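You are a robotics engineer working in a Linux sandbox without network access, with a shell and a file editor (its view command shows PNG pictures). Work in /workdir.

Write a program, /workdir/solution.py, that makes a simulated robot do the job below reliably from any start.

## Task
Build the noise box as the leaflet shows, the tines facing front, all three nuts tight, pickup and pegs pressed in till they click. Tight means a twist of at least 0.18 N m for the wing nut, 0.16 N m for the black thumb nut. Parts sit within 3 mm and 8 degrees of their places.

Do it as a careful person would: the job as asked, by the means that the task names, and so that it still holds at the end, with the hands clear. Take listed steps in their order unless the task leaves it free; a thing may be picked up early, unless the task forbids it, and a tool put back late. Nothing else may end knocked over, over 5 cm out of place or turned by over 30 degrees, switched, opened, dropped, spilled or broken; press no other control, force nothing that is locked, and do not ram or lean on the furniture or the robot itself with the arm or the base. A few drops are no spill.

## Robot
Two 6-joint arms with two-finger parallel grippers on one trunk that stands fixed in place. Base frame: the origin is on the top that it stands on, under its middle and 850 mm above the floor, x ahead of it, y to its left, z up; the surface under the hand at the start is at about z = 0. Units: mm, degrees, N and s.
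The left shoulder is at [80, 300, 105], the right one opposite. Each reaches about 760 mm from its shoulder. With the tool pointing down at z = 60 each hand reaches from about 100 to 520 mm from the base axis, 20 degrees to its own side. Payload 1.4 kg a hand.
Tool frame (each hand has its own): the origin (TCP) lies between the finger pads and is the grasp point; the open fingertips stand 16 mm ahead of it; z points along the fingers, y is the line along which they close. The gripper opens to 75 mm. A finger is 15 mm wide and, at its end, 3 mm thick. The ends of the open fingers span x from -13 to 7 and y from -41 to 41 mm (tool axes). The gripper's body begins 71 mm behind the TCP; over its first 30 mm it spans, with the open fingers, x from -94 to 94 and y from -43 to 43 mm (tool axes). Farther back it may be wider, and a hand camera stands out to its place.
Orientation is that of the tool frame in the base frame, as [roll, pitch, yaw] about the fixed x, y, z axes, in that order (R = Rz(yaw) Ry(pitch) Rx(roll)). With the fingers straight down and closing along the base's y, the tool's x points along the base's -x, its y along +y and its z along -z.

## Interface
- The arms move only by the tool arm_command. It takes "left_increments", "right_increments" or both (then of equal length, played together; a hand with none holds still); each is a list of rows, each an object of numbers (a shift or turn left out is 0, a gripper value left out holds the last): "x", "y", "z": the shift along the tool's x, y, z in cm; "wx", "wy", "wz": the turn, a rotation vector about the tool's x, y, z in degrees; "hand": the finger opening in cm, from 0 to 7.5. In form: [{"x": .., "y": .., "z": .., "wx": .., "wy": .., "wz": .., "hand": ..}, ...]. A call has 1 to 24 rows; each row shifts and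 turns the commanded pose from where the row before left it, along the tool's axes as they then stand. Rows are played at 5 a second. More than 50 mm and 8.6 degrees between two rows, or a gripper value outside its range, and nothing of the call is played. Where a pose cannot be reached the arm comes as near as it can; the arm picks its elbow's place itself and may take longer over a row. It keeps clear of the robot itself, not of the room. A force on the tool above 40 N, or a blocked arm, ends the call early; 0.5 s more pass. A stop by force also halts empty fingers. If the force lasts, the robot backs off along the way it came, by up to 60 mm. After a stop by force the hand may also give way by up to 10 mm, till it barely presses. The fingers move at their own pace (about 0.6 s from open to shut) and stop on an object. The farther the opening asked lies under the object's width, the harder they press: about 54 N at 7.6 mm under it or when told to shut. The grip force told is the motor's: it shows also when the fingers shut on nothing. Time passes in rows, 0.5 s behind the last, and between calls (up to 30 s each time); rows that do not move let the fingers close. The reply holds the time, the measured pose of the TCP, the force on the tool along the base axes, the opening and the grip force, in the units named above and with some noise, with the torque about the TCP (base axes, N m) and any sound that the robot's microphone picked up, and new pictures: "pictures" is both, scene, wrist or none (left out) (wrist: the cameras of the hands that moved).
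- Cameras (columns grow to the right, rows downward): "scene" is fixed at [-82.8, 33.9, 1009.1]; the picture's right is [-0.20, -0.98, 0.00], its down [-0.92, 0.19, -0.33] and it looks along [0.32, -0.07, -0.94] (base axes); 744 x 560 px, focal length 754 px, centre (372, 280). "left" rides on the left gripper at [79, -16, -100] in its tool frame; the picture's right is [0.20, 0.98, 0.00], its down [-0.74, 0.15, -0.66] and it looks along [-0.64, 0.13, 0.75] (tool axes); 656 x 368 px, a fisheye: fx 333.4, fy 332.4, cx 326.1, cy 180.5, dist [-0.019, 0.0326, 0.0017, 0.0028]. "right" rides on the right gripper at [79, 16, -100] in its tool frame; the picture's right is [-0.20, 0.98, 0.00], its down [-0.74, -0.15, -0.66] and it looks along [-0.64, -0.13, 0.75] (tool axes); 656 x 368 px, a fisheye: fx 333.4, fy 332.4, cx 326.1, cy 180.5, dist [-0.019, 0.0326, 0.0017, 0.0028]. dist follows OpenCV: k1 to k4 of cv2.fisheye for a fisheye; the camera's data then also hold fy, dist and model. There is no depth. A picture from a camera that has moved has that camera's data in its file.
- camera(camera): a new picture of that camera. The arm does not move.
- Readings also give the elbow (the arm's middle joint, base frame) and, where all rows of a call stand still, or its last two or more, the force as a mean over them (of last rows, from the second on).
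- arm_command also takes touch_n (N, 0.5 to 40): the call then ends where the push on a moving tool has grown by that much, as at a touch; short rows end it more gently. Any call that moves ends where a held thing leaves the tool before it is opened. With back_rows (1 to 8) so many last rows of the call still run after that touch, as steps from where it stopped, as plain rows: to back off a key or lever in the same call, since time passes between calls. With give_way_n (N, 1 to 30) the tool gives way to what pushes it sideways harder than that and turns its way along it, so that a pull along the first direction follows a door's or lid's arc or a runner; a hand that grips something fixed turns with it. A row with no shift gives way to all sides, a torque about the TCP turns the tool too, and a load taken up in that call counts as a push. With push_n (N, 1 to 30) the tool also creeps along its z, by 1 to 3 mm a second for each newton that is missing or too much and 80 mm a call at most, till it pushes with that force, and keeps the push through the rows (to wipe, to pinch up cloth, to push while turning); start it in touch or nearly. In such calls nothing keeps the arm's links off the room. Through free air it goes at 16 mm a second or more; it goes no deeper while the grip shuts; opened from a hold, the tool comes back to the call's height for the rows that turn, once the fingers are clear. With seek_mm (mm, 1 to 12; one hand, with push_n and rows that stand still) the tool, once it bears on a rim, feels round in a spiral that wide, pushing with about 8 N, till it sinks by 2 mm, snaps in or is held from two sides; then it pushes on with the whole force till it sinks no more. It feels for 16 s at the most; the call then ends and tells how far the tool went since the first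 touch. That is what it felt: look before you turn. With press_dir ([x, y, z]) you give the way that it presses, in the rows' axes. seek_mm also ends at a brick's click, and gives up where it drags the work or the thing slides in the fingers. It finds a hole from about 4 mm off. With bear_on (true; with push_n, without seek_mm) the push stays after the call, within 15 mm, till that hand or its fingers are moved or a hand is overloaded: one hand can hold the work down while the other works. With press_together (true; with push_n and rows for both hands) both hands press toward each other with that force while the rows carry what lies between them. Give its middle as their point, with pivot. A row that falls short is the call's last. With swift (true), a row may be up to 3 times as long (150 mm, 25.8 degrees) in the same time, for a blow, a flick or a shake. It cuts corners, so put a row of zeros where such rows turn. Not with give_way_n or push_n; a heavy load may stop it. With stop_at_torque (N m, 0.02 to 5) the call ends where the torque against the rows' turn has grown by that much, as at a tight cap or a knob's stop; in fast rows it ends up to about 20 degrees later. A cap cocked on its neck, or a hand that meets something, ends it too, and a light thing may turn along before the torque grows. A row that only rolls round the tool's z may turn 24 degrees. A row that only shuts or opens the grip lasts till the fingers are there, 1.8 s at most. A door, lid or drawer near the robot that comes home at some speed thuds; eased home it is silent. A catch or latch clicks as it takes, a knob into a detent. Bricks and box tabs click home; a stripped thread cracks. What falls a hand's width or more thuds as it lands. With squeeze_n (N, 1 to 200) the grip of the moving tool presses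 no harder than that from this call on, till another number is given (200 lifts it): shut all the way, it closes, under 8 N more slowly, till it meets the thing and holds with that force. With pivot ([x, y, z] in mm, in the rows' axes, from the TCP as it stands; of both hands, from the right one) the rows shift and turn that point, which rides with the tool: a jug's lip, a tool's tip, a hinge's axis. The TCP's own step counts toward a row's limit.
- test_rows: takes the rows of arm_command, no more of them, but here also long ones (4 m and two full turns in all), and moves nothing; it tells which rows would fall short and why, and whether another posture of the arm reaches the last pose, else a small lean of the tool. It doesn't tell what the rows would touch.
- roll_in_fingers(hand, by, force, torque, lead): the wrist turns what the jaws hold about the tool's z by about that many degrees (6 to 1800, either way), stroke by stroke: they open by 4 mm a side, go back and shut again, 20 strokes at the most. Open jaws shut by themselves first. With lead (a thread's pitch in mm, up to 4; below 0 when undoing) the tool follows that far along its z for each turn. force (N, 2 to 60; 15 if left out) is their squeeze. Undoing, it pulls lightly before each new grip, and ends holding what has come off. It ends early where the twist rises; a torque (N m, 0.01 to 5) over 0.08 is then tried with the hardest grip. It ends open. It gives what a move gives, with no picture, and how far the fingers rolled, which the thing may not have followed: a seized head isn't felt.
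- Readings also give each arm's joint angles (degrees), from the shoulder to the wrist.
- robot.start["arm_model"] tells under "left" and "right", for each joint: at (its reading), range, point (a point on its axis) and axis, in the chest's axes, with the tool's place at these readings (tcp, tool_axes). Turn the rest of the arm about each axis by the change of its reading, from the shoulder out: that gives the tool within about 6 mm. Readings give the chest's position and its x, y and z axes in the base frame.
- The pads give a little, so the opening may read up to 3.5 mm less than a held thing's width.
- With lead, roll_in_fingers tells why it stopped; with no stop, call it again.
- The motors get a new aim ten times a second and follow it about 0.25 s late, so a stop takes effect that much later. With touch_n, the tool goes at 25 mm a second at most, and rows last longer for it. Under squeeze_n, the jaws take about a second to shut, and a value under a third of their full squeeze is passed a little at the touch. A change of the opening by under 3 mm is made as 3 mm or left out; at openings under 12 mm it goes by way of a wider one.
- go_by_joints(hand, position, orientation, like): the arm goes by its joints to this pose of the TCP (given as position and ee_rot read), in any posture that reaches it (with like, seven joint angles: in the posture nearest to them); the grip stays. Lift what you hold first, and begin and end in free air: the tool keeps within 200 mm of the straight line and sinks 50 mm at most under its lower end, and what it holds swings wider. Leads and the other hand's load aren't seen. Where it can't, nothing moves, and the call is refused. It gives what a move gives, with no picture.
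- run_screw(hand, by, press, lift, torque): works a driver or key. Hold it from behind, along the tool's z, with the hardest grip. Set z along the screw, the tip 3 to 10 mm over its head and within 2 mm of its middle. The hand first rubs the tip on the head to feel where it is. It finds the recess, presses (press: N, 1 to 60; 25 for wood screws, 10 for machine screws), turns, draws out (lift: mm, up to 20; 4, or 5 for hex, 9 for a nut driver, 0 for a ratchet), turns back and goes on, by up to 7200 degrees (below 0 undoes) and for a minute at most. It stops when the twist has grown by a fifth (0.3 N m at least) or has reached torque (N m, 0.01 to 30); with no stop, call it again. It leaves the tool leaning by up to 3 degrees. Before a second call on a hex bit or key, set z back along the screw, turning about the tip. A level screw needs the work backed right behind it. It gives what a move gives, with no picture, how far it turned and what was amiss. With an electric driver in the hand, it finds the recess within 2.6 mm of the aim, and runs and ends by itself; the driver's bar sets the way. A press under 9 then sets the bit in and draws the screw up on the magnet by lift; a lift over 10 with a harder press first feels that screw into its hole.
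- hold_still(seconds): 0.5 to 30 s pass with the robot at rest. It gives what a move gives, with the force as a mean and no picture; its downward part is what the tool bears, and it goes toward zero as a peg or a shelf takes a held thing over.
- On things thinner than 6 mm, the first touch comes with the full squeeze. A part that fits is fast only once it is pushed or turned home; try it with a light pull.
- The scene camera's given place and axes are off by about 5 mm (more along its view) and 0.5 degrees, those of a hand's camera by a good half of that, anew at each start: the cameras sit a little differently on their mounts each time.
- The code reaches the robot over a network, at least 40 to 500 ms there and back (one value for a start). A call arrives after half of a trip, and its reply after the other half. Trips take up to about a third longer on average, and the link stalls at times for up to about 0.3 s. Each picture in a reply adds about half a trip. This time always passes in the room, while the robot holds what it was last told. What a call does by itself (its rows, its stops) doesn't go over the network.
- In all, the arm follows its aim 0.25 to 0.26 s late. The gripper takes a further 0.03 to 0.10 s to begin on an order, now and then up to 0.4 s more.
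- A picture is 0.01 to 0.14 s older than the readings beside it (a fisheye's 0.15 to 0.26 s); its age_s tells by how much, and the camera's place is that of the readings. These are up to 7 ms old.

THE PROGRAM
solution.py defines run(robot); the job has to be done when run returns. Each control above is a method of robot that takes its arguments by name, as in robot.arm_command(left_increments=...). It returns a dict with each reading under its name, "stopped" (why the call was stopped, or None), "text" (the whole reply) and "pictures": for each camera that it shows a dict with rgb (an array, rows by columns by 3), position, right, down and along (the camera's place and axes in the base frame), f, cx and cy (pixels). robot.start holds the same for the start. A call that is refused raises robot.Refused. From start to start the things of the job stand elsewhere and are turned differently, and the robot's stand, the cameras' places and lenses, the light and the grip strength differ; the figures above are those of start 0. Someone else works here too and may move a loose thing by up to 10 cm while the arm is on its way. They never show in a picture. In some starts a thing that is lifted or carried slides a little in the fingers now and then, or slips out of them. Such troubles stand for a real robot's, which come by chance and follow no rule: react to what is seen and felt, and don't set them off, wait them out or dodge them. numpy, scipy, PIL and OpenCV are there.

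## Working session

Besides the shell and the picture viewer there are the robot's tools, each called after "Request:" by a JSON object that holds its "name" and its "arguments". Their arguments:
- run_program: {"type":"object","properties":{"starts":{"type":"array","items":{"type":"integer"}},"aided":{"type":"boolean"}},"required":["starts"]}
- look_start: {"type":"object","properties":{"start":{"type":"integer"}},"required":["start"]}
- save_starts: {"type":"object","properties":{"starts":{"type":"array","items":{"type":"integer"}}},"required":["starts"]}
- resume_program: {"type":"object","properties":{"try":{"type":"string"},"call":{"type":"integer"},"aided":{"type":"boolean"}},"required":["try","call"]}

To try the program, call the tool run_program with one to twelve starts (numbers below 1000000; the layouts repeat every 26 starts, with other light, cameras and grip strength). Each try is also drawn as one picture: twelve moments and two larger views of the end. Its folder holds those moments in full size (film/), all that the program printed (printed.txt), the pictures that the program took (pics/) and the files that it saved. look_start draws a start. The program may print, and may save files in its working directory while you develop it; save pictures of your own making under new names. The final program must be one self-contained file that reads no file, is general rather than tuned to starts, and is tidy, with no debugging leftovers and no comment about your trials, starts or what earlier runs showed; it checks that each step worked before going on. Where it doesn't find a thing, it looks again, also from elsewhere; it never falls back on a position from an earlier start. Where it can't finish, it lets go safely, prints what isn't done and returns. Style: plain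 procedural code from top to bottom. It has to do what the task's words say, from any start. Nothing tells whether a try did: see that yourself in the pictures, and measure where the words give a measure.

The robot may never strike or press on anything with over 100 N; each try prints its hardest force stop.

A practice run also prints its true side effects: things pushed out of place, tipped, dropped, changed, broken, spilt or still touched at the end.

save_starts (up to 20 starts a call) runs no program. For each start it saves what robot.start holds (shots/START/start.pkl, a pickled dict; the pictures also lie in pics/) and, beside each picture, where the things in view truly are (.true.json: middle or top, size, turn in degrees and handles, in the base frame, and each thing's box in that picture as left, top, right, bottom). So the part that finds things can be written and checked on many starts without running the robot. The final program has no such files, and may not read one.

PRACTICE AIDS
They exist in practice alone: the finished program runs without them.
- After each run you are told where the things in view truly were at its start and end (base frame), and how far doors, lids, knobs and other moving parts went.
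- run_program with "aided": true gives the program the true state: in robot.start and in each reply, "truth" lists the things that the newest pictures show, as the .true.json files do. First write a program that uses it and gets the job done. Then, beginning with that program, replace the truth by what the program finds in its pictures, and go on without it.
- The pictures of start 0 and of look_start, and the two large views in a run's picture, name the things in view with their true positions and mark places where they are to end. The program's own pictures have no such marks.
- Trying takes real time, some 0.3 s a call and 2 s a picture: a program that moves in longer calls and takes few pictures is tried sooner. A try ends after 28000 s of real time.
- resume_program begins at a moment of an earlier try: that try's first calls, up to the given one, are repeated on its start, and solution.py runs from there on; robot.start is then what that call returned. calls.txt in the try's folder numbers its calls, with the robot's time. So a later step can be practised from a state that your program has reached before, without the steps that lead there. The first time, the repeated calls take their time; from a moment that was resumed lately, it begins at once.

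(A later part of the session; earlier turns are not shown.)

```bash
cd /workdir; ls; wc -l src/*.py; cat src/a_geometry.py src/b_shapes.py src/c_parts.py
```

```text
dev
pics
runs
shots
solution.py
src
start0
v
  175 src/a_geometry.py
   50 src/b_shapes.py
  138 src/c_parts.py
  156 src/d_vision.py
  116 src/e_belief.py
  155 src/f_motion.py
  257 src/g_planning.py
  169 src/h_finding.py
  115 src/i_seeing.py
  427 src/j_steps.py
   95 src/k_run.py
 1853 total
"""Builds the noise box with two soft arms, guided by the cameras on the hands.

Lengths are in mm and angles in degrees. A pose is a 4 x 4 matrix. "Read" poses are those that the motors report;
all other poses are true ones, from a model of the arms that is corrected with every picture.
"""
import functools
import itertools
import re

import cv2
import numpy as np
from scipy.linalg import block_diag
from scipy.spatial import ConvexHull
from scipy.spatial.distance import cdist
from scipy.spatial.transform import Rotation

# ---------------------------------------------------------------- poses

def rx(a):
    c, s = np.cos(np.radians(a)), np.sin(np.radians(a))
    return np.array([[1, 0, 0], [0, c, -s], [0, s, c]])


def ry(a):
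    c, s = np.cos(np.radians(a)), np.sin(np.radians(a))
    return np.array([[c, 0, s], [0, 1, 0], [-s, 0, c]])


def rz(a):
    c, s = np.cos(np.radians(a)), np.sin(np.radians(a))
    return np.array([[c, -s, 0], [s, c, 0], [0, 0, 1]])


def pose(R=np.eye(3), p=(0, 0, 0)):
    T = np.eye(4)
    T[:3, :3], T[:3, 3] = R, p
    return T


def shift(x, y, z):
    return pose(p=(x, y, z))


def inverse(T):
    return pose(T[:3, :3].T, -T[:3, :3].T @ T[:3, 3])


def place(T, points):
    return np.asarray(points) @ T[:3, :3].T + T[:3, 3]


def twist(v):
    """The pose of a shift v[:3] and a rotation vector v[3:]."""
    return pose(cv2.Rodrigues(np.radians(v[3:6]))[0], v[:3])


def untwist(T):
    return np.r_[T[:3, 3], Rotation.from_matrix(T[:3, :3]).as_rotvec(degrees=True)]


def gap(A, B):
    """The shift and turn from pose A to pose B, along the base axes."""
    return untwist(pose(B[:3, :3] @ A[:3, :3].T, B[:3, 3] - A[:3, 3]))


def doubt_about(T, spread):
    """The covariance of a pose that is off by this spread (shifts and turns) in the frame T, which rides with it."""
    A = np.array([untwist(T @ twist(0.01 * axis) @ inverse(T)) / 0.01 for axis in np.eye(6)]).T
    return A @ np.diag(np.square(spread)) @ A.T


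def yaw_of(T):
    return np.degrees(np.arctan2(T[1, 0], T[0, 0]))


def wrap(angle, period=360):
    return (angle + period / 2) % period - period / 2


def length(v):
    return np.linalg.norm(v, axis=-1)


# ---------------------------------------------------------------- arm kinematics

SIDE = {'left': 1.0, 'right': -1.0}
JOINT_LOW = np.array([-148.0, -88, 2, -88, 2, -118])
JOINT_HIGH = np.array([173.0, 118, 175, 88, 178, 118])
JOINT_AXIS = (2, 1, 1, 1, 0, 2)
LINK_MASSES = ((1, 1.3, (0, 0, 132)), (2, 1.0, (122, 0, 50)), (3, 0.45, (10, 0, -50)), (4, 0.4, (0, 0, -15)),
               (5, 0.7, (-10, 0, -90)))


def link_poses(hand, q):
    """The poses of the six links and of the tool."""
    s = SIDE[hand]
    steps = (pose(rz(-s * q[0]), (60, 300 * s, 0)), pose(ry(q[1]), (20, 0, 105)), pose(ry(q[2] - 90), (0, 0, 264)),
             pose(ry(q[3] - 90), (245, 0, 60)), pose(rx(s * (q[4] - 90)), (0, 0, -74)), pose(rz(s * q[5])),
             pose(ry(180), (-44, 0, -166.2)))
    return np.array(list(itertools.accumulate(steps, np.matmul)))


def joint_axes(hand, links):
    s = SIDE[hand]
    return links[range(6), :3, JOINT_AXIS] * np.array([-s, 1, 1, 1, s, s])[:, None]


def jacobian(hand, links, point):
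    """How a point that rides on the tool shifts, and the tool turns, for a degree of each joint."""
    axes = joint_axes(hand, links)
    return np.hstack([np.radians(np.cross(axes, point - links[:6, :3, 3])), axes]).T


def gravity_torques(hand, q):
    links = link_poses(hand, q)
    axes, torques = joint_axes(hand, links), np.zeros(6)
    for link, mass, centre in LINK_MASSES:
        arm = place(links[link], centre) - links[:link + 1, :3, 3]
        torques[:link + 1] += (axes[:link + 1, 1] * arm[:, 0] - axes[:link + 1, 0] * arm[:, 1]) * mass * 0.00981
    return torques


def solve_joints(hand, T):
    """The joint angles at which the tool is read at T, elbow up; None beyond the arm's length."""
    s = SIDE[hand]
    wrist = T @ inverse(pose(ry(180), (-44, 0, -166.2)))
    x, y, z = wrist[:3, 3] - (60, 300 * s, 105)
    azimuth = np.degrees(np.arctan2(y, x))
    pitch, lean, roll = Rotation.from_matrix(rz(-azimuth) @ wrist[:3, :3]).as_euler('YXZ', degrees=True)
    out, up = np.hypot(x, y) - 20 + 74 * np.sin(np.radians(pitch)), z + 74 * np.cos(np.radians(pitch))
    span, forearm = np.hypot(out, up), np.hypot(245, 60)
    if not 60 < span < 264 + forearm - 4:
        return None
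    shoulder = np.arctan2(out, up) - np.arccos((264 ** 2 + span ** 2 - forearm ** 2) / (2 * 264 * span))
    slope = np.degrees(np.arctan2(60, 245) - np.arctan2(up - 264 * np.cos(shoulder), out - 264 * np.sin(shoulder)))
    shoulder = np.degrees(shoulder)
    return np.array([-s * azimuth, shoulder, slope - shoulder + 90, pitch - slope + 90, 90 + s * lean, s * roll])


# ---------------------------------------------------------------- cameras

def project(picture, points):
    """The pixels of points in the camera's frame."""
    x, y, z = np.moveaxis(points, -1, 0)
    if 'dist' in picture:
        r = np.hypot(x, y) + 1e-6
        angle, k = np.arctan2(r, z), picture['dist']
        a2 = np.minimum(angle * angle, 2.5)
        scale = angle * (1 + a2 * (k[0] + a2 * (k[1] + a2 * (k[2] + a2 * k[3])))) / r
    else:
        scale = 1 / np.maximum(z, 1e-3)
    return np.stack([picture['cx'] + picture['f'] * scale * x,
                     picture['cy'] + picture.get('fy', picture['f']) * scale * y], -1)


def rays(picture, pixels):
    """The directions of pixels in the camera's frame."""
    x = (pixels[..., 0] - picture['cx']) / picture['f']
    y = (pixels[..., 1] - picture['cy']) / picture.get('fy', picture['f'])
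    r = np.hypot(x, y) + 1e-9
    angle = np.arctan(r)
    if 'dist' in picture:
        k = picture['dist']
        for _ in range(8):
            a2 = angle * angle
            angle = r / (1 + a2 * (k[0] + a2 * (k[1] + a2 * (k[2] + a2 * k[3]))))
    return np.stack([np.sin(angle) * x / r, np.sin(angle) * y / r, np.cos(angle)], -1)


def sample(image, pixels):
    """The image's values at an array of pixels (two axes of them); zero outside."""
    pixels = pixels.astype(np.float32)
    return cv2.remap(image, pixels[..., 0], pixels[..., 1], cv2.INTER_LINEAR)


# ---------------------------------------------------------------- shapes

def block(x0, x1, y0, y1, z0, z1):
    return np.array(list(itertools.product((x0, x1), (y0, y1), (z0, z1))), float)


def ring(x, y, z, radius, count=24):
    a = np.arange(count) * 2 * np.pi / count
    return np.stack([x + radius * np.cos(a), y + radius * np.sin(a), np.full(count, float(z))], 1)


def turned(profile, x=0, y=0, count=24):
    """The corners of a turned body, from the (radius, height) pairs of its profile."""
    return np.vstack([ring(x, y, z, radius, count) for radius, z in profile])


def circle(x, y, z, radius):
    return ring(x, y, z, radius, 48)[np.arange(49) % 48]


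def make_shape(solids, lines=(), bare=(), borders=(), facing=(0, 0, 1), step=0.5):
    """A thing made of convex solids, with points along all its edges.

    Lines are drawn on faces that look one way. Bare solids are of steel, which has no colour of its own,
    and borders are lines above which the colour ends."""
    planes, edges = [], []
    for index, corners in enumerate([*solids, *bare]):
        hull = ConvexHull(corners)
        faces = hull.equations
        planes.append(faces[np.unique(faces.round(4), axis=0, return_index=True)[1]])
        for i, k in itertools.product(range(len(faces)), range(3)):
            j = hull.neighbors[i, k]
            bend = faces[i, :3] @ faces[j, :3]
            if j > i and bend < 0.9999:
                edges.append(np.r_[corners[np.delete(hull.simplices[i], k)].ravel(), faces[i, :3], faces[j, :3],
                                   bend < 0.6, index < len(solids)])
    for line in lines:
        edges += [np.r_[a, b, facing, facing, 1, 0] for a, b in zip(line, line[1:])]
    for line in borders:
        edges += [np.r_[a, b, 0, 0, 1, 0, 0, -0.5, 1, 1] for a, b in zip(line, line[1:])]
    edges = np.array(edges)
    span = edges[:, 3:6] - edges[:, :3]
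    counts = np.ceil(length(span) / step).astype(int)
    which = np.repeat(np.arange(len(edges)), counts)
    fraction = np.concatenate([(np.arange(n) + 0.5) / n for n in counts])
    return {'solids': [*solids, *bare], 'planes': planes, 'points': edges[which, :3] + fraction[:, None] * span[which],
            'steps': (span / counts[:, None])[which], 'face_a': edges[which, 6:9], 'face_b': edges[which, 9:12],
            'crease': edges[which, 12] > 0, 'painted': edges[which, 13] > 0, 'rank': np.arange(len(which)) * 0.618034 % 1}


# ---------------------------------------------------------------- the kit and the room

# The box's frame lies on its top, with x to the right and y to the back. A part's frame lies under its middle.
BOX_TOP, STUD_TIP, POST_TIP = 43.0, 27.5, 67.0
STUDS, POST, RECESS = ((-98, -12), (-38, -12)), (86, -28), (14, -30)
SOCKETS = {'red peg': -108, 'yellow peg': -74, 'green peg': -40, 'blue peg': -6, 'short spring': 52, 'long spring': 100}
SOCKET_ROW = 54
PEG_LENGTHS = {'red peg': 58, 'yellow peg': 74, 'green peg': 90, 'blue peg': 106, 'short spring': 60, 'long spring': 88}
STAND_HOLES = {'red peg': (-22, -44), 'green peg': (22, -44), 'blue peg': (-22, 0), 'short spring': (22, 0),
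               'long spring': (-22, 44), 'yellow peg': (22, 44)}
TIPS = shift(1, 0, 16)
WING = ((7, 0.5), (15.6, 8.3), (15.9, 14), (13.1, 16.6), (9.3, 15.5), (5.7, 8.5))


def box_shape():
    bolts = [turned([(2.9, 0), (2.9, tip - 2.8), (1.7, tip)], *spot, 16)
             for spot, tip in zip((*STUDS, POST), (STUD_TIP, STUD_TIP, POST_TIP))]
    marks = [circle(x, SOCKET_ROW, 0, radius) for x in SOCKETS.values() for radius in ((5.6, 2.8), (6.6, 3.85))[x > 0]]
    return make_shape([block(-130, 130, -80, 80, -15, 0), block(-129.7, 129.7, -79.7, 79.7, -40, -15), *bolts],
                      [circle(*RECESS, 0, 17.17), *marks], step=1.0)


def round_shape(profile, hole, marks=(), count=32):
    rings = [(hole, profile[-1][1]), *marks]
    return make_shape([turned(profile, count=count)], [circle(0, 0, z, radius) for radius, z in rings])


def sleeve_shape(top):
    return round_shape([(6.6, 0), (7.1, 0.6), (7.1, top - 0.6), (6.6, top)], 3.1, [(6.6, top)])


def bar_shape(width, height, extras=()):
    return make_shape([block(-43.8, 43.8, -width / 2, width / 2, 0, height), *extras],
                      [circle(x, 0, height, 3.35) for x in (-30, 30)])


def wing_nut_shape():
    wings = [np.array([(side * x, y, z) for x, z in WING for y in (-1.5, 1.5)]) for side in (1, -1)]
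    return make_shape([turned([(6.9, 0), (6.6, 8.7)]), *wings], [circle(0, 0, 8.7, 3.1)])


def peg_shape(name):
    top = PEG_LENGTHS[name]
    if 'spring' in name:
        return make_shape([turned([(8.5, 12), (8.5, 19), (7.9, 22)]), turned([(3.5, 0), (3.5, 12)])],
                          bare=[turned([(7.85, 21), (7.85, top)])], borders=[circle(0, 0, 22, 8)])
    return make_shape([turned([(5.9, top - 15.7), (7.5, top - 14), (7.5, top - 2), (5.3, top + 0.2)]),
                       turned([(6.5, 12), (6.5, 22.7), (3.3, 25)]), turned([(2.5, 0), (2.5, 12)], count=12)],
                      bare=[turned([(1.5, 25), (1.5, top - 15.7)], count=12)])


def finger_edges(opening):
    edge = np.array([(7.1, 22.9, -47.85), (7.35, 7.4, -11.4), (6.9, 2.8, 16), (6.9, 0, 16), (-4.9, 0, 15.9),
                     (-23.7, 0.4, -5.85), (-46.3, 2.1, -30.85)])
    return make_shape([], [(edge + (0, opening / 2, 0)) * (1, side, 1) for side in (1, -1)], facing=(0, 0, -1))


@functools.lru_cache(maxsize=20)
def gripper_shape(opening):
    knuckle = [(7.4, 0, -11), (7.4, 7.4, -11), (-28, 0, -11), (-28, 6, -11)]
    tip = [(7, 0, 16), (-5, 0, 16), (7, 3, 16), (-5, 3, 16)]
    root = [(7.4, 0, -71), (7.4, 26, -55), (7.4, 26, -71), (-85, 0, -71), (-85, 20, -71)]
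    fingers = [(np.array(knuckle + end) + (0, opening / 2, 0)) * (1, side, 1) for end in (tip, root) for side in (1, -1)]
    return make_shape([*fingers, block(-94, -5, -60, 60, -101, -68)], step=50)


SHAPES = {
    'box': box_shape(),
    'stand': make_shape([block(-44, 44, -66, 66, 0, 18)], step=1.0),
    'leaflet': make_shape([np.array([(x, y, z) for x in (-210, 210) for y, z in ((0, 0), (148.5, 257), (297, 0))])], step=2.0),
    'bridge': bar_shape(19.6, 9.5),
    'comb': bar_shape(17.7, 8.8, [block(14 * k - 39.1, 14 * k - 30.9, 5 * k - 57.1, -8.8, 7.7, 8) for k in range(6)]),
    'left wing nut': wing_nut_shape(),
    'right wing nut': wing_nut_shape(),
    'pickup': round_shape([(16.8, 0), (17, 18.7), (15, 20.8)], 15),
    'black sleeve': sleeve_shape(30),
    'large bell': round_shape([(28, 0), (28, 8.2), (26.9, 13), (23.7, 18.5), (17.1, 22.5), (7, 24.1)], 3.3, count=48),
    'white sleeve': sleeve_shape(22),
    'small bell': round_shape([(22, 0), (22, 8.9), (19.7, 12), (15.6, 16), (12.4, 18.5), (6.8, 20)], 3.3, [(22, 8.9)], 48),
    'thumb nut': round_shape([(11.7, 0), (11.7, 9.9)], 3.1),
    **{name: peg_shape(name) for name in PEG_LENGTHS},
}

# The colours of each thing; the first one is that of its first solid.
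PAINTS = {
    'box': ('wood', 'walnut'), 'stand': ('wood', 'walnut'), 'leaflet': ('white', 'wood'), 'bridge': ('walnut',),
    'comb': ('red', 'white'), 'left wing nut': ('brass',), 'right wing nut': ('brass',), 'pickup': ('orange',),
    'black sleeve': ('black',), 'large bell': ('brass',), 'white sleeve': ('white',), 'small bell': ('brass',),
    'thumb nut': ('black',), 'short spring': ('brass', 'orange'), 'long spring': ('brass', 'orange'),
    **{colour + ' peg': (colour, 'brass') for colour in ('red', 'yellow', 'green', 'blue')},
}

# After what turn about its upright axis a thing looks the same again; those not named are round.
PERIODS = {'box': 360, 'stand': 180, 'leaflet': 360, 'bridge': 180, 'comb': 360, 'left wing nut': 180, 'right wing nut': 180}

# The things that may topple, and how long they are.
SLIM = {'black sleeve': 30, 'white sleeve': 22, **PEG_LENGTHS}

# Where each part ends in the box's frame, in the leaflet's order.
SEATS = {
    'bridge': (-68, -12, 0), 'comb': (-68, -12, 10), 'left wing nut': (*STUDS[0], 19), 'right wing nut': (*STUDS[1], 19),
    'pickup': (*RECESS, -10), 'black sleeve': (*POST, 0), 'large bell': (*POST, 9), 'white sleeve': (*POST, 33),
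    'small bell': (*POST, 38), 'thumb nut': (*POST, 58), **{name: (x, SOCKET_ROW, -12) for name, x in SOCKETS.items()},
}

PRESSED = ('pickup', *SOCKETS)

# Where the fingertips hold each part, in its own frame, and how wide it is there.
GRIPS = {
    'bridge': ((0, 0, 3), 20), 'comb': ((-7, -19, 2.5), 56), 'left wing nut': ((0, 0, 2), 13.4),
    'right wing nut': ((0, 0, 2), 13.4), 'pickup': ((0, 0, 13.5), 33.6), 'black sleeve': ((0, 0, 14), 14),
    'large bell': ((0, 0, 3), 56), 'white sleeve': ((0, 0, 8), 14), 'small bell': ((0, 0, 3), 44),
    'thumb nut': ((0, 0, 3), 23.6), 'short spring': ((0, 0, 33), 16), 'long spring': ((0, 0, 42), 16),
    **{name: ((0, 0, top - 17), 15) for name, top in PEG_LENGTHS.items() if 'peg' in name},
}

# How far up inside a bell its hole begins.
CROWNS = {'large bell': 21, 'small bell': 17}

ROOM = make_shape([block(-300, 900, -520, -437, 0, 900), block(690, 800, -500, 800, 0, 900), block(430, 800, 350, 700, 0, 300),
                   turned([(55, 0), (55, 60)]), turned([(35, 0), (35, 900)])], step=100)

things = {}
lost = {}
mounted = {}
racked = set(STAND_HOLES)
clicked = set()
fallen = set()


def layout():
    """The pose of every thing that is known and is not in a hand."""
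    if 'box' not in belief['rest']:
        return dict(things)
    box = landmark('box')
    return {'box': box, **things, **{name: box @ T for name, T in mounted.items()}}
```

```bash
cd /workdir; cat src/d_vision.py src/e_belief.py
```

```text
# ---------------------------------------------------------------- fitting shapes to pictures

# A tint is log(red / green), log(blue / green) and log brightness. Colours are ranges of tints less that of the table.
GREY = np.array([-0.08, 0.02, 4.67])
COLOURS = {
    'brass': ((0.1, -3, -2), (0.4, -0.5, 2)), 'orange': ((0.42, -3, -2), (0.8, -0.4, 2)),
    'red': ((0.55, -0.36, -2), (3, 0.2, 2)), 'yellow': ((0.05, -3, -0.6), (0.4, -0.9, 2)),
    'green': ((-3, -1, -2), (-0.25, 0.1, 2)), 'blue': ((-3, 0.25, -2), (-0.1, 3, 2)),
    'walnut': ((0.15, -0.38, -3), (0.45, -0.05, -0.3)), 'wood': ((0.08, -0.6, -0.7), (0.38, -0.17, 2)),
    'black': ((-0.13, -0.15, -5), (0.13, 0.15, -0.55)), 'white': ((-0.1, -0.17, 0.22), (0.12, 0.1, 5)),
}


def prepare(picture):
    """Adds a smoothed image, its tints and a field of edge directions (by the doubled angle) to a picture."""
    image = cv2.GaussianBlur(np.asarray(picture['rgb'], np.float32), (0, 0), 0.6)
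    gx, gy = cv2.Sobel(image, -1, 1, 0, scale=0.125), cv2.Sobel(image, -1, 0, 1, scale=0.125)
    xx, yy, xy = (gx * gx).sum(-1), (gy * gy).sum(-1), (gx * gy).sum(-1)
    power = np.sqrt(xx + yy + 1e-3)
    field = np.dstack([xx - yy, 2 * xy]) / (power * (power + 5))[..., None]
    tints = cv2.transform(np.log(image + 8), np.array([[1, -1, 0], [0, -1, 1], [1 / 3, 1 / 3, 1 / 3]]))
    return dict(picture, image=image, field=field, tints=tints, paints={})


def paint(picture, colours):
    """How surely each pixel has one of these colours, from 0 to 1."""
    if colours not in picture['paints']:
        tints = picture['tints'] - picture['table']
        inside = [(np.minimum(tints - low, high - tints) / (0.08, 0.1, 0.25)).min(-1) for low, high in map(COLOURS.get, colours)]
        picture['paints'][colours] = np.clip(np.max(inside, 0) + 0.5, 0, 1).astype(np.float32)
    return picture['paints'][colours]


def in_frame(picture, pixels):
    return ((pixels > 3) & (pixels < np.array(np.shape(picture['rgb'])[1::-1]) - 4)).all(1)


def hidden(solids, eye, points, grow):
    """Which points lie behind one of the solids (each given by its planes), as seen from the eye."""
    behind = np.zeros(len(points), bool)
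    for planes in solids:
        start = planes[:, :3] @ eye + planes[:, 3] - grow
        change = (points - eye) @ planes[:, :3].T
        crossing = -start / np.where(np.abs(change) < 1e-9, 1e-9, change)
        enter = np.where(change < 0, crossing, 0).max(1)
        leave = np.where(change >= 0, crossing, 1).min(1)
        behind |= np.maximum(enter, 0) < np.minimum(leave, 1)
    return behind


def outline(picture, shape, X, blockers=(), spacing=3.0):
    """The edge points of a shape at pose X (camera frame) that should show, with their normals in the picture.

    Blockers are (shape, pose) pairs that may stand in the way. The normals of the rim point outward."""
    eye = inverse(X)[:3, 3]
    sight = eye - shape['points']
    front_a, front_b = (shape['face_a'] * sight).sum(1) > 0, (shape['face_b'] * sight).sum(1) > 0
    seen = length(np.cross(shape['steps'], sight)) / length(sight) ** 2 * picture['f']
    k = np.flatnonzero(((front_a != front_b) | (front_a & shape['crease'])) & (shape['rank'] < seen / spacing))
    pixels = project(picture, place(X, shape['points'][k]))
    whole, k = k, k[in_frame(picture, pixels)]
    framed, k = len(k), k[~hidden(shape['planes'], eye, shape['points'][k], -0.08)]
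    in_front = len(k)
    short = shape['points'] + 5 * sight / length(sight)[:, None]
    for other, Y in blockers:
        k = k[~hidden(other['planes'], inverse(Y)[:3, 3], place(inverse(Y) @ X, short[k]), 1.0)]
    points, steps = shape['points'][k], shape['steps'][k]
    outward = np.cross(steps, sight[k])
    outward *= np.where((outward * (shape['face_a'][k] + shape['face_b'][k])).sum(1) < 0, -1, 1)[:, None]
    pixels = project(picture, place(X, points))
    along = project(picture, place(X, points + 0.1 * steps)) - pixels
    normals = along[:, ::-1] * (1, -1) / (length(along)[:, None] + 1e-12)
    aside = project(picture, place(X, points + 0.1 * outward / length(outward)[:, None])) - pixels
    normals *= np.where((normals * aside).sum(1) < 0, -1, 1)[:, None]
    rim = front_a[k] != front_b[k]
    return {'points': points, 'pixels': pixels, 'normals': normals, 'rim': rim, 'painted': rim & shape['painted'][k],
            'shown': framed / max(len(whole), 1) * len(k) / max(in_front, 1)}


def agreement(field, pixels, normals):
    """How well the picture's edges at these pixels run across these normals, from -1 to 1."""
    found = sample(field, pixels)
    x, y = normals[..., 0], normals[..., 1]
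    return found[..., 0] * (x * x - y * y) + found[..., 1] * 2 * x * y


def contrast(mask, pixels, edge, width):
    """How much more of a mask lies just inside the rim of an outline at these pixels than just outside it."""
    rim, normals = pixels[:, edge['painted']], width * edge['normals'][edge['painted']]
    return (sample(mask, rim - normals) - sample(mask, rim + normals)).mean(1) if len(normals) else np.zeros(len(pixels))


def scan(picture, shape, starts, axes, span, blockers=(), mask=None):
    """Tries the shape on a grid of shifts along two axes, around each of some poses; gives the best pose."""
    scale = picture['f'] / length(starts[0][:3, 3])
    step = max(1.5 / scale, span / 9)
    field = cv2.GaussianBlur(picture['field'], (0, 0), 0.4 * step * scale)
    mask = None if mask is None else cv2.GaussianBlur(mask, (0, 0), 0.5 * step * scale)
    steps = np.arange(-int(span / step), int(span / step) + 1) * step
    grid = np.array(list(itertools.product(steps, steps))) @ axes
    best, best_pose = -np.inf, starts[0]
    for X in starts:
        edge = outline(picture, shape, X, blockers)
        edge = {key: edge[key][::1 + len(edge['points']) // 200] for key in ('points', 'normals', 'painted')}
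        if len(edge['points']) >= 8:
            pixels = project(picture, (place(X, edge['points']) + grid[:, None]).astype(np.float32))
            scores = agreement(field, pixels, edge['normals']).mean(1) - 0.01 * length(grid) / (span + step)
            if mask is not None:
                scores += 0.5 * contrast(mask, pixels, edge, max(2, step * scale))
            if scores.max() > best:
                best, best_pose = scores.max(), shift(*grid[scores.argmax()]) @ X
    return best_pose


def nearest_edges(picture, pixels, normals, reach):
    """For each point, how far along its normal the likeliest edge lies, and how clear that edge is."""
    offsets = np.arange(-reach - 1.5, reach + 1.6, 0.5)
    line = pixels[:, None] + offsets[:, None] * normals[:, None]
    aside = (normals[:, ::-1] * (1, -1))[:, None]
    profile = sum(sample(picture['image'], line + k * aside) for k in (-1, 0, 1)) / 3
    slope = length(profile[:, 4:] - profile[:, :-4])
    before, middle, after = slope[:, :-2], slope[:, 1:-1], slope[:, 2:]
    clear = middle / (middle + 12) * (agreement(picture['field'], line[:, 3:-3], normals[:, None]) > 0.1)
    clear *= (middle >= before) & (middle > after)
    rows = np.arange(len(pixels))
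    k = (clear * np.exp(-0.7 * (offsets[3:-3] / reach) ** 2)).argmax(1)
    a, b, c = before[rows, k], middle[rows, k], after[rows, k]
    return offsets[3:-3][k] + 0.25 * np.clip((a - c) / np.minimum(a - 2 * b + c, -1e-3), -2, 2), clear[rows, k]


def fit(picture, shape, X, doubt, blockers=(), reaches=(6, 4, 2.5, 2)):
    """Moves a shape onto the picture's edges, as far as the covariance of its pose (in its own frame) allows.

    Gives the pose, what the picture alone tells about it (an information matrix), and the share of its edges found."""
    prior = np.linalg.inv(block_diag(doubt, 0.25 ** 2))
    v, start = np.zeros(7), X
    for reach in reaches:
        edge = outline(picture, shape, X, blockers)
        points, pixels, normals = edge['points'], edge['pixels'], edge['normals']
        if len(points) < 12:
            return {'pose': X, 'information': np.zeros((6, 6)), 'share': 0.0, 'edge': edge}
        offsets, clear = nearest_edges(picture, pixels, normals, reach)
        push = np.stack([((project(picture, place(X, points + 0.01 * e)) - pixels) * normals).sum(1) / 0.01
                         for e in np.eye(3)], 1)
        J = np.c_[push, np.radians(np.cross(points, push)), edge['rim']]
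        offsets += J[:, :6] @ v[:6]
        for width in np.maximum(reach / np.array([1.5, 2.5, 4]), 0.6):
            weights = (clear > 0.3) * clear / (1 + ((offsets - J @ v) / width) ** 2) ** 2 / width ** 2
            information = J.T @ (J * weights[:, None])
            v = np.linalg.solve(information + prior, J.T @ (weights * offsets))
        X = start @ twist(v)
    found = (clear > 0.3) & (np.abs(offsets - J @ v) < 1)
    information = information[:6, :6] - np.outer(information[6, :6], information[6, :6]) / (information + prior)[6, 6]
    return {'pose': X, 'information': information, 'share': found.mean(), 'edge': dict(edge, found=found)}


# ---------------------------------------------------------------- where the hands truly are

# The belief is a Kalman filter. For each arm it holds the joints' offsets, their give under gravity, the camera's
# seat, the lean of the arm's base and a passing error of each joint; then the poses of the box and of one part.
ARM_MEAN = np.r_[np.zeros(6), 0.07, 0.07, 1.0, 1.0, np.zeros(14)]
PASSING = np.array([0.06, 0.05, 0.06, 0.08, 0.08, 0.08])
ARM_SPREAD = np.r_[np.full(6, 2.0), 0.1, 0.1, 1.0, 1.0, 2.5, 2.5, 5, 0.35, 0.35, 0.35, 0.5, 0.5, PASSING]
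SLOT = {'left': np.arange(24), 'right': np.arange(24, 48), 'box': np.arange(48, 54), 'part': np.arange(54, 60)}
BACKLASH = np.array([0.14, 0, 0, 0.03, 0.04, 0.02])

belief = {}
arms = {}
session = {}


def true_tool(hand, q=None, mean=None):
    """The tool's true pose at the joint readings q (by default the present ones)."""
    x = (belief['mean'] if mean is None else mean)[SLOT[hand]]
    q = arms[hand]['q'] if q is None else q
    give = np.r_[0, x[6:10], 0] * gravity_torques(hand, q)
    base = shift(60, 300 * SIDE[hand], 0)
    lean = base @ pose(rx(x[16]) @ ry(x[17])) @ inverse(base)
    return lean @ link_poses(hand, q + x[:6] + give + x[18:24] + arms[hand]['slack'])[-1]


def camera_seat(hand, mean=None):
    return arms[hand]['seat'] @ twist((belief['mean'] if mean is None else mean)[SLOT[hand]][10:16])


def true_camera(hand, mean=None):
    return true_tool(hand, None, mean) @ camera_seat(hand, mean)


def landmark(slot, mean=None):
    return twist((belief['mean'] if mean is None else mean)[SLOT[slot]]) @ belief['rest'][slot]


def set_landmark(slot, T, spread):
    """Starts a landmark afresh at pose T."""
    k = SLOT[slot]
    belief['mean'][k], belief['rest'][slot] = np.r_[T[:2, 3], np.zeros(4)], shift(-T[0, 3], -T[1, 3], 0) @ T
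    belief['cov'][k, :], belief['cov'][:, k] = 0, 0
    belief['cov'][k, k] = np.square(spread)


def slopes(predict, mean, indices):
    """A predicted pose, and how it changes (in its own frame) with the belief."""
    X, H = predict(mean), np.zeros((6, len(mean)))
    for k in indices:
        H[:, k] = untwist(inverse(X) @ predict(mean + 0.01 * (np.arange(len(mean)) == k))) / 0.01
    return X, H


def learn(predict, indices, found):
    """Corrects the belief with a pose that was found in a picture."""
    prior, mean = np.linalg.inv(belief['cov']), belief['mean']
    for _ in range(3):
        X, H = slopes(predict, mean, indices)
        pull = H.T @ found['information']
        cov = np.linalg.inv(prior + pull @ H)
        mean = mean + cov @ (pull @ untwist(inverse(X) @ found['pose']) + prior @ (belief['mean'] - mean))
    belief.update(mean=mean, cov=(cov + cov.T) / 2)


def joints_for(hand, T):
    """The joint readings at which the tool truly stands at T; None where the arm does not get there."""
    aim = T
    for _ in range(3):
        q = solve_joints(hand, aim)
        if q is None:
            return None
        aim = aim @ inverse(true_tool(hand, q)) @ T
    return q if (q > JOINT_LOW + 3).all() and (q < JOINT_HIGH - 3).all() else None


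def read_joints(hand, reply):
    T = pose(Rotation.from_euler('xyz', reply[hand + '_ee_rot'], degrees=True).as_matrix(), reply[hand + '_position'])
    q = np.array(reply[hand + '_joint angles'], float)[[0, 1, 3, 4, 5, 6]]
    links = link_poses(hand, q)
    weights = np.repeat([0.3, 0.9], 3)
    J = jacobian(hand, links, links[6, :3, 3]) * weights[:, None]
    return q + np.linalg.solve(J.T @ J + np.eye(6), J.T @ (gap(links[6], T) * weights)), T


def note(reply):
    """Takes over the readings of a reply."""
    for hand, arm in arms.items():
        q = read_joints(hand, reply)[0]
        moved = q - arm['q']
        arm.update(q=q, opening=reply[hand + '_opening'], slack=np.clip(arm['slack'] - moved, -BACKLASH, BACKLASH))
        keep, k = np.exp(-length(moved) / 20), SLOT[hand][18:]
        belief['mean'][k] *= keep
        belief['cov'][k, :] *= keep
        belief['cov'][:, k] *= keep
        belief['cov'][k, k] += (1 - keep ** 2) * PASSING ** 2
    session['reply'] = reply
    session['clicks'] += bool(re.search('heard:.*(snap|click)', reply.get('text', '')))
    return reply


def given_pose(picture):
    U, _, V = np.linalg.svd(np.array([picture['right'], picture['down'], picture['along']], float).T)
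    return pose(U @ V, picture['position'])


def begin(robot):
    session.update(robot=robot, clicks=0, tried=[], scene=given_pose(robot.start['pictures']['scene']))
    belief.update(mean=np.r_[ARM_MEAN, ARM_MEAN, np.zeros(12)], rest={},
                  cov=np.diag(np.r_[ARM_SPREAD, ARM_SPREAD, np.ones(12)] ** 2))
    for hand in SIDE:
        q, T = read_joints(hand, robot.start)
        arms[hand] = {'q': q, 'aim': q, 'slack': np.zeros(6), 'stick': np.zeros((2, 6)), 'load': None,
                      'seat': inverse(T) @ given_pose(robot.start['pictures'][hand])}
    note(robot.start)
```

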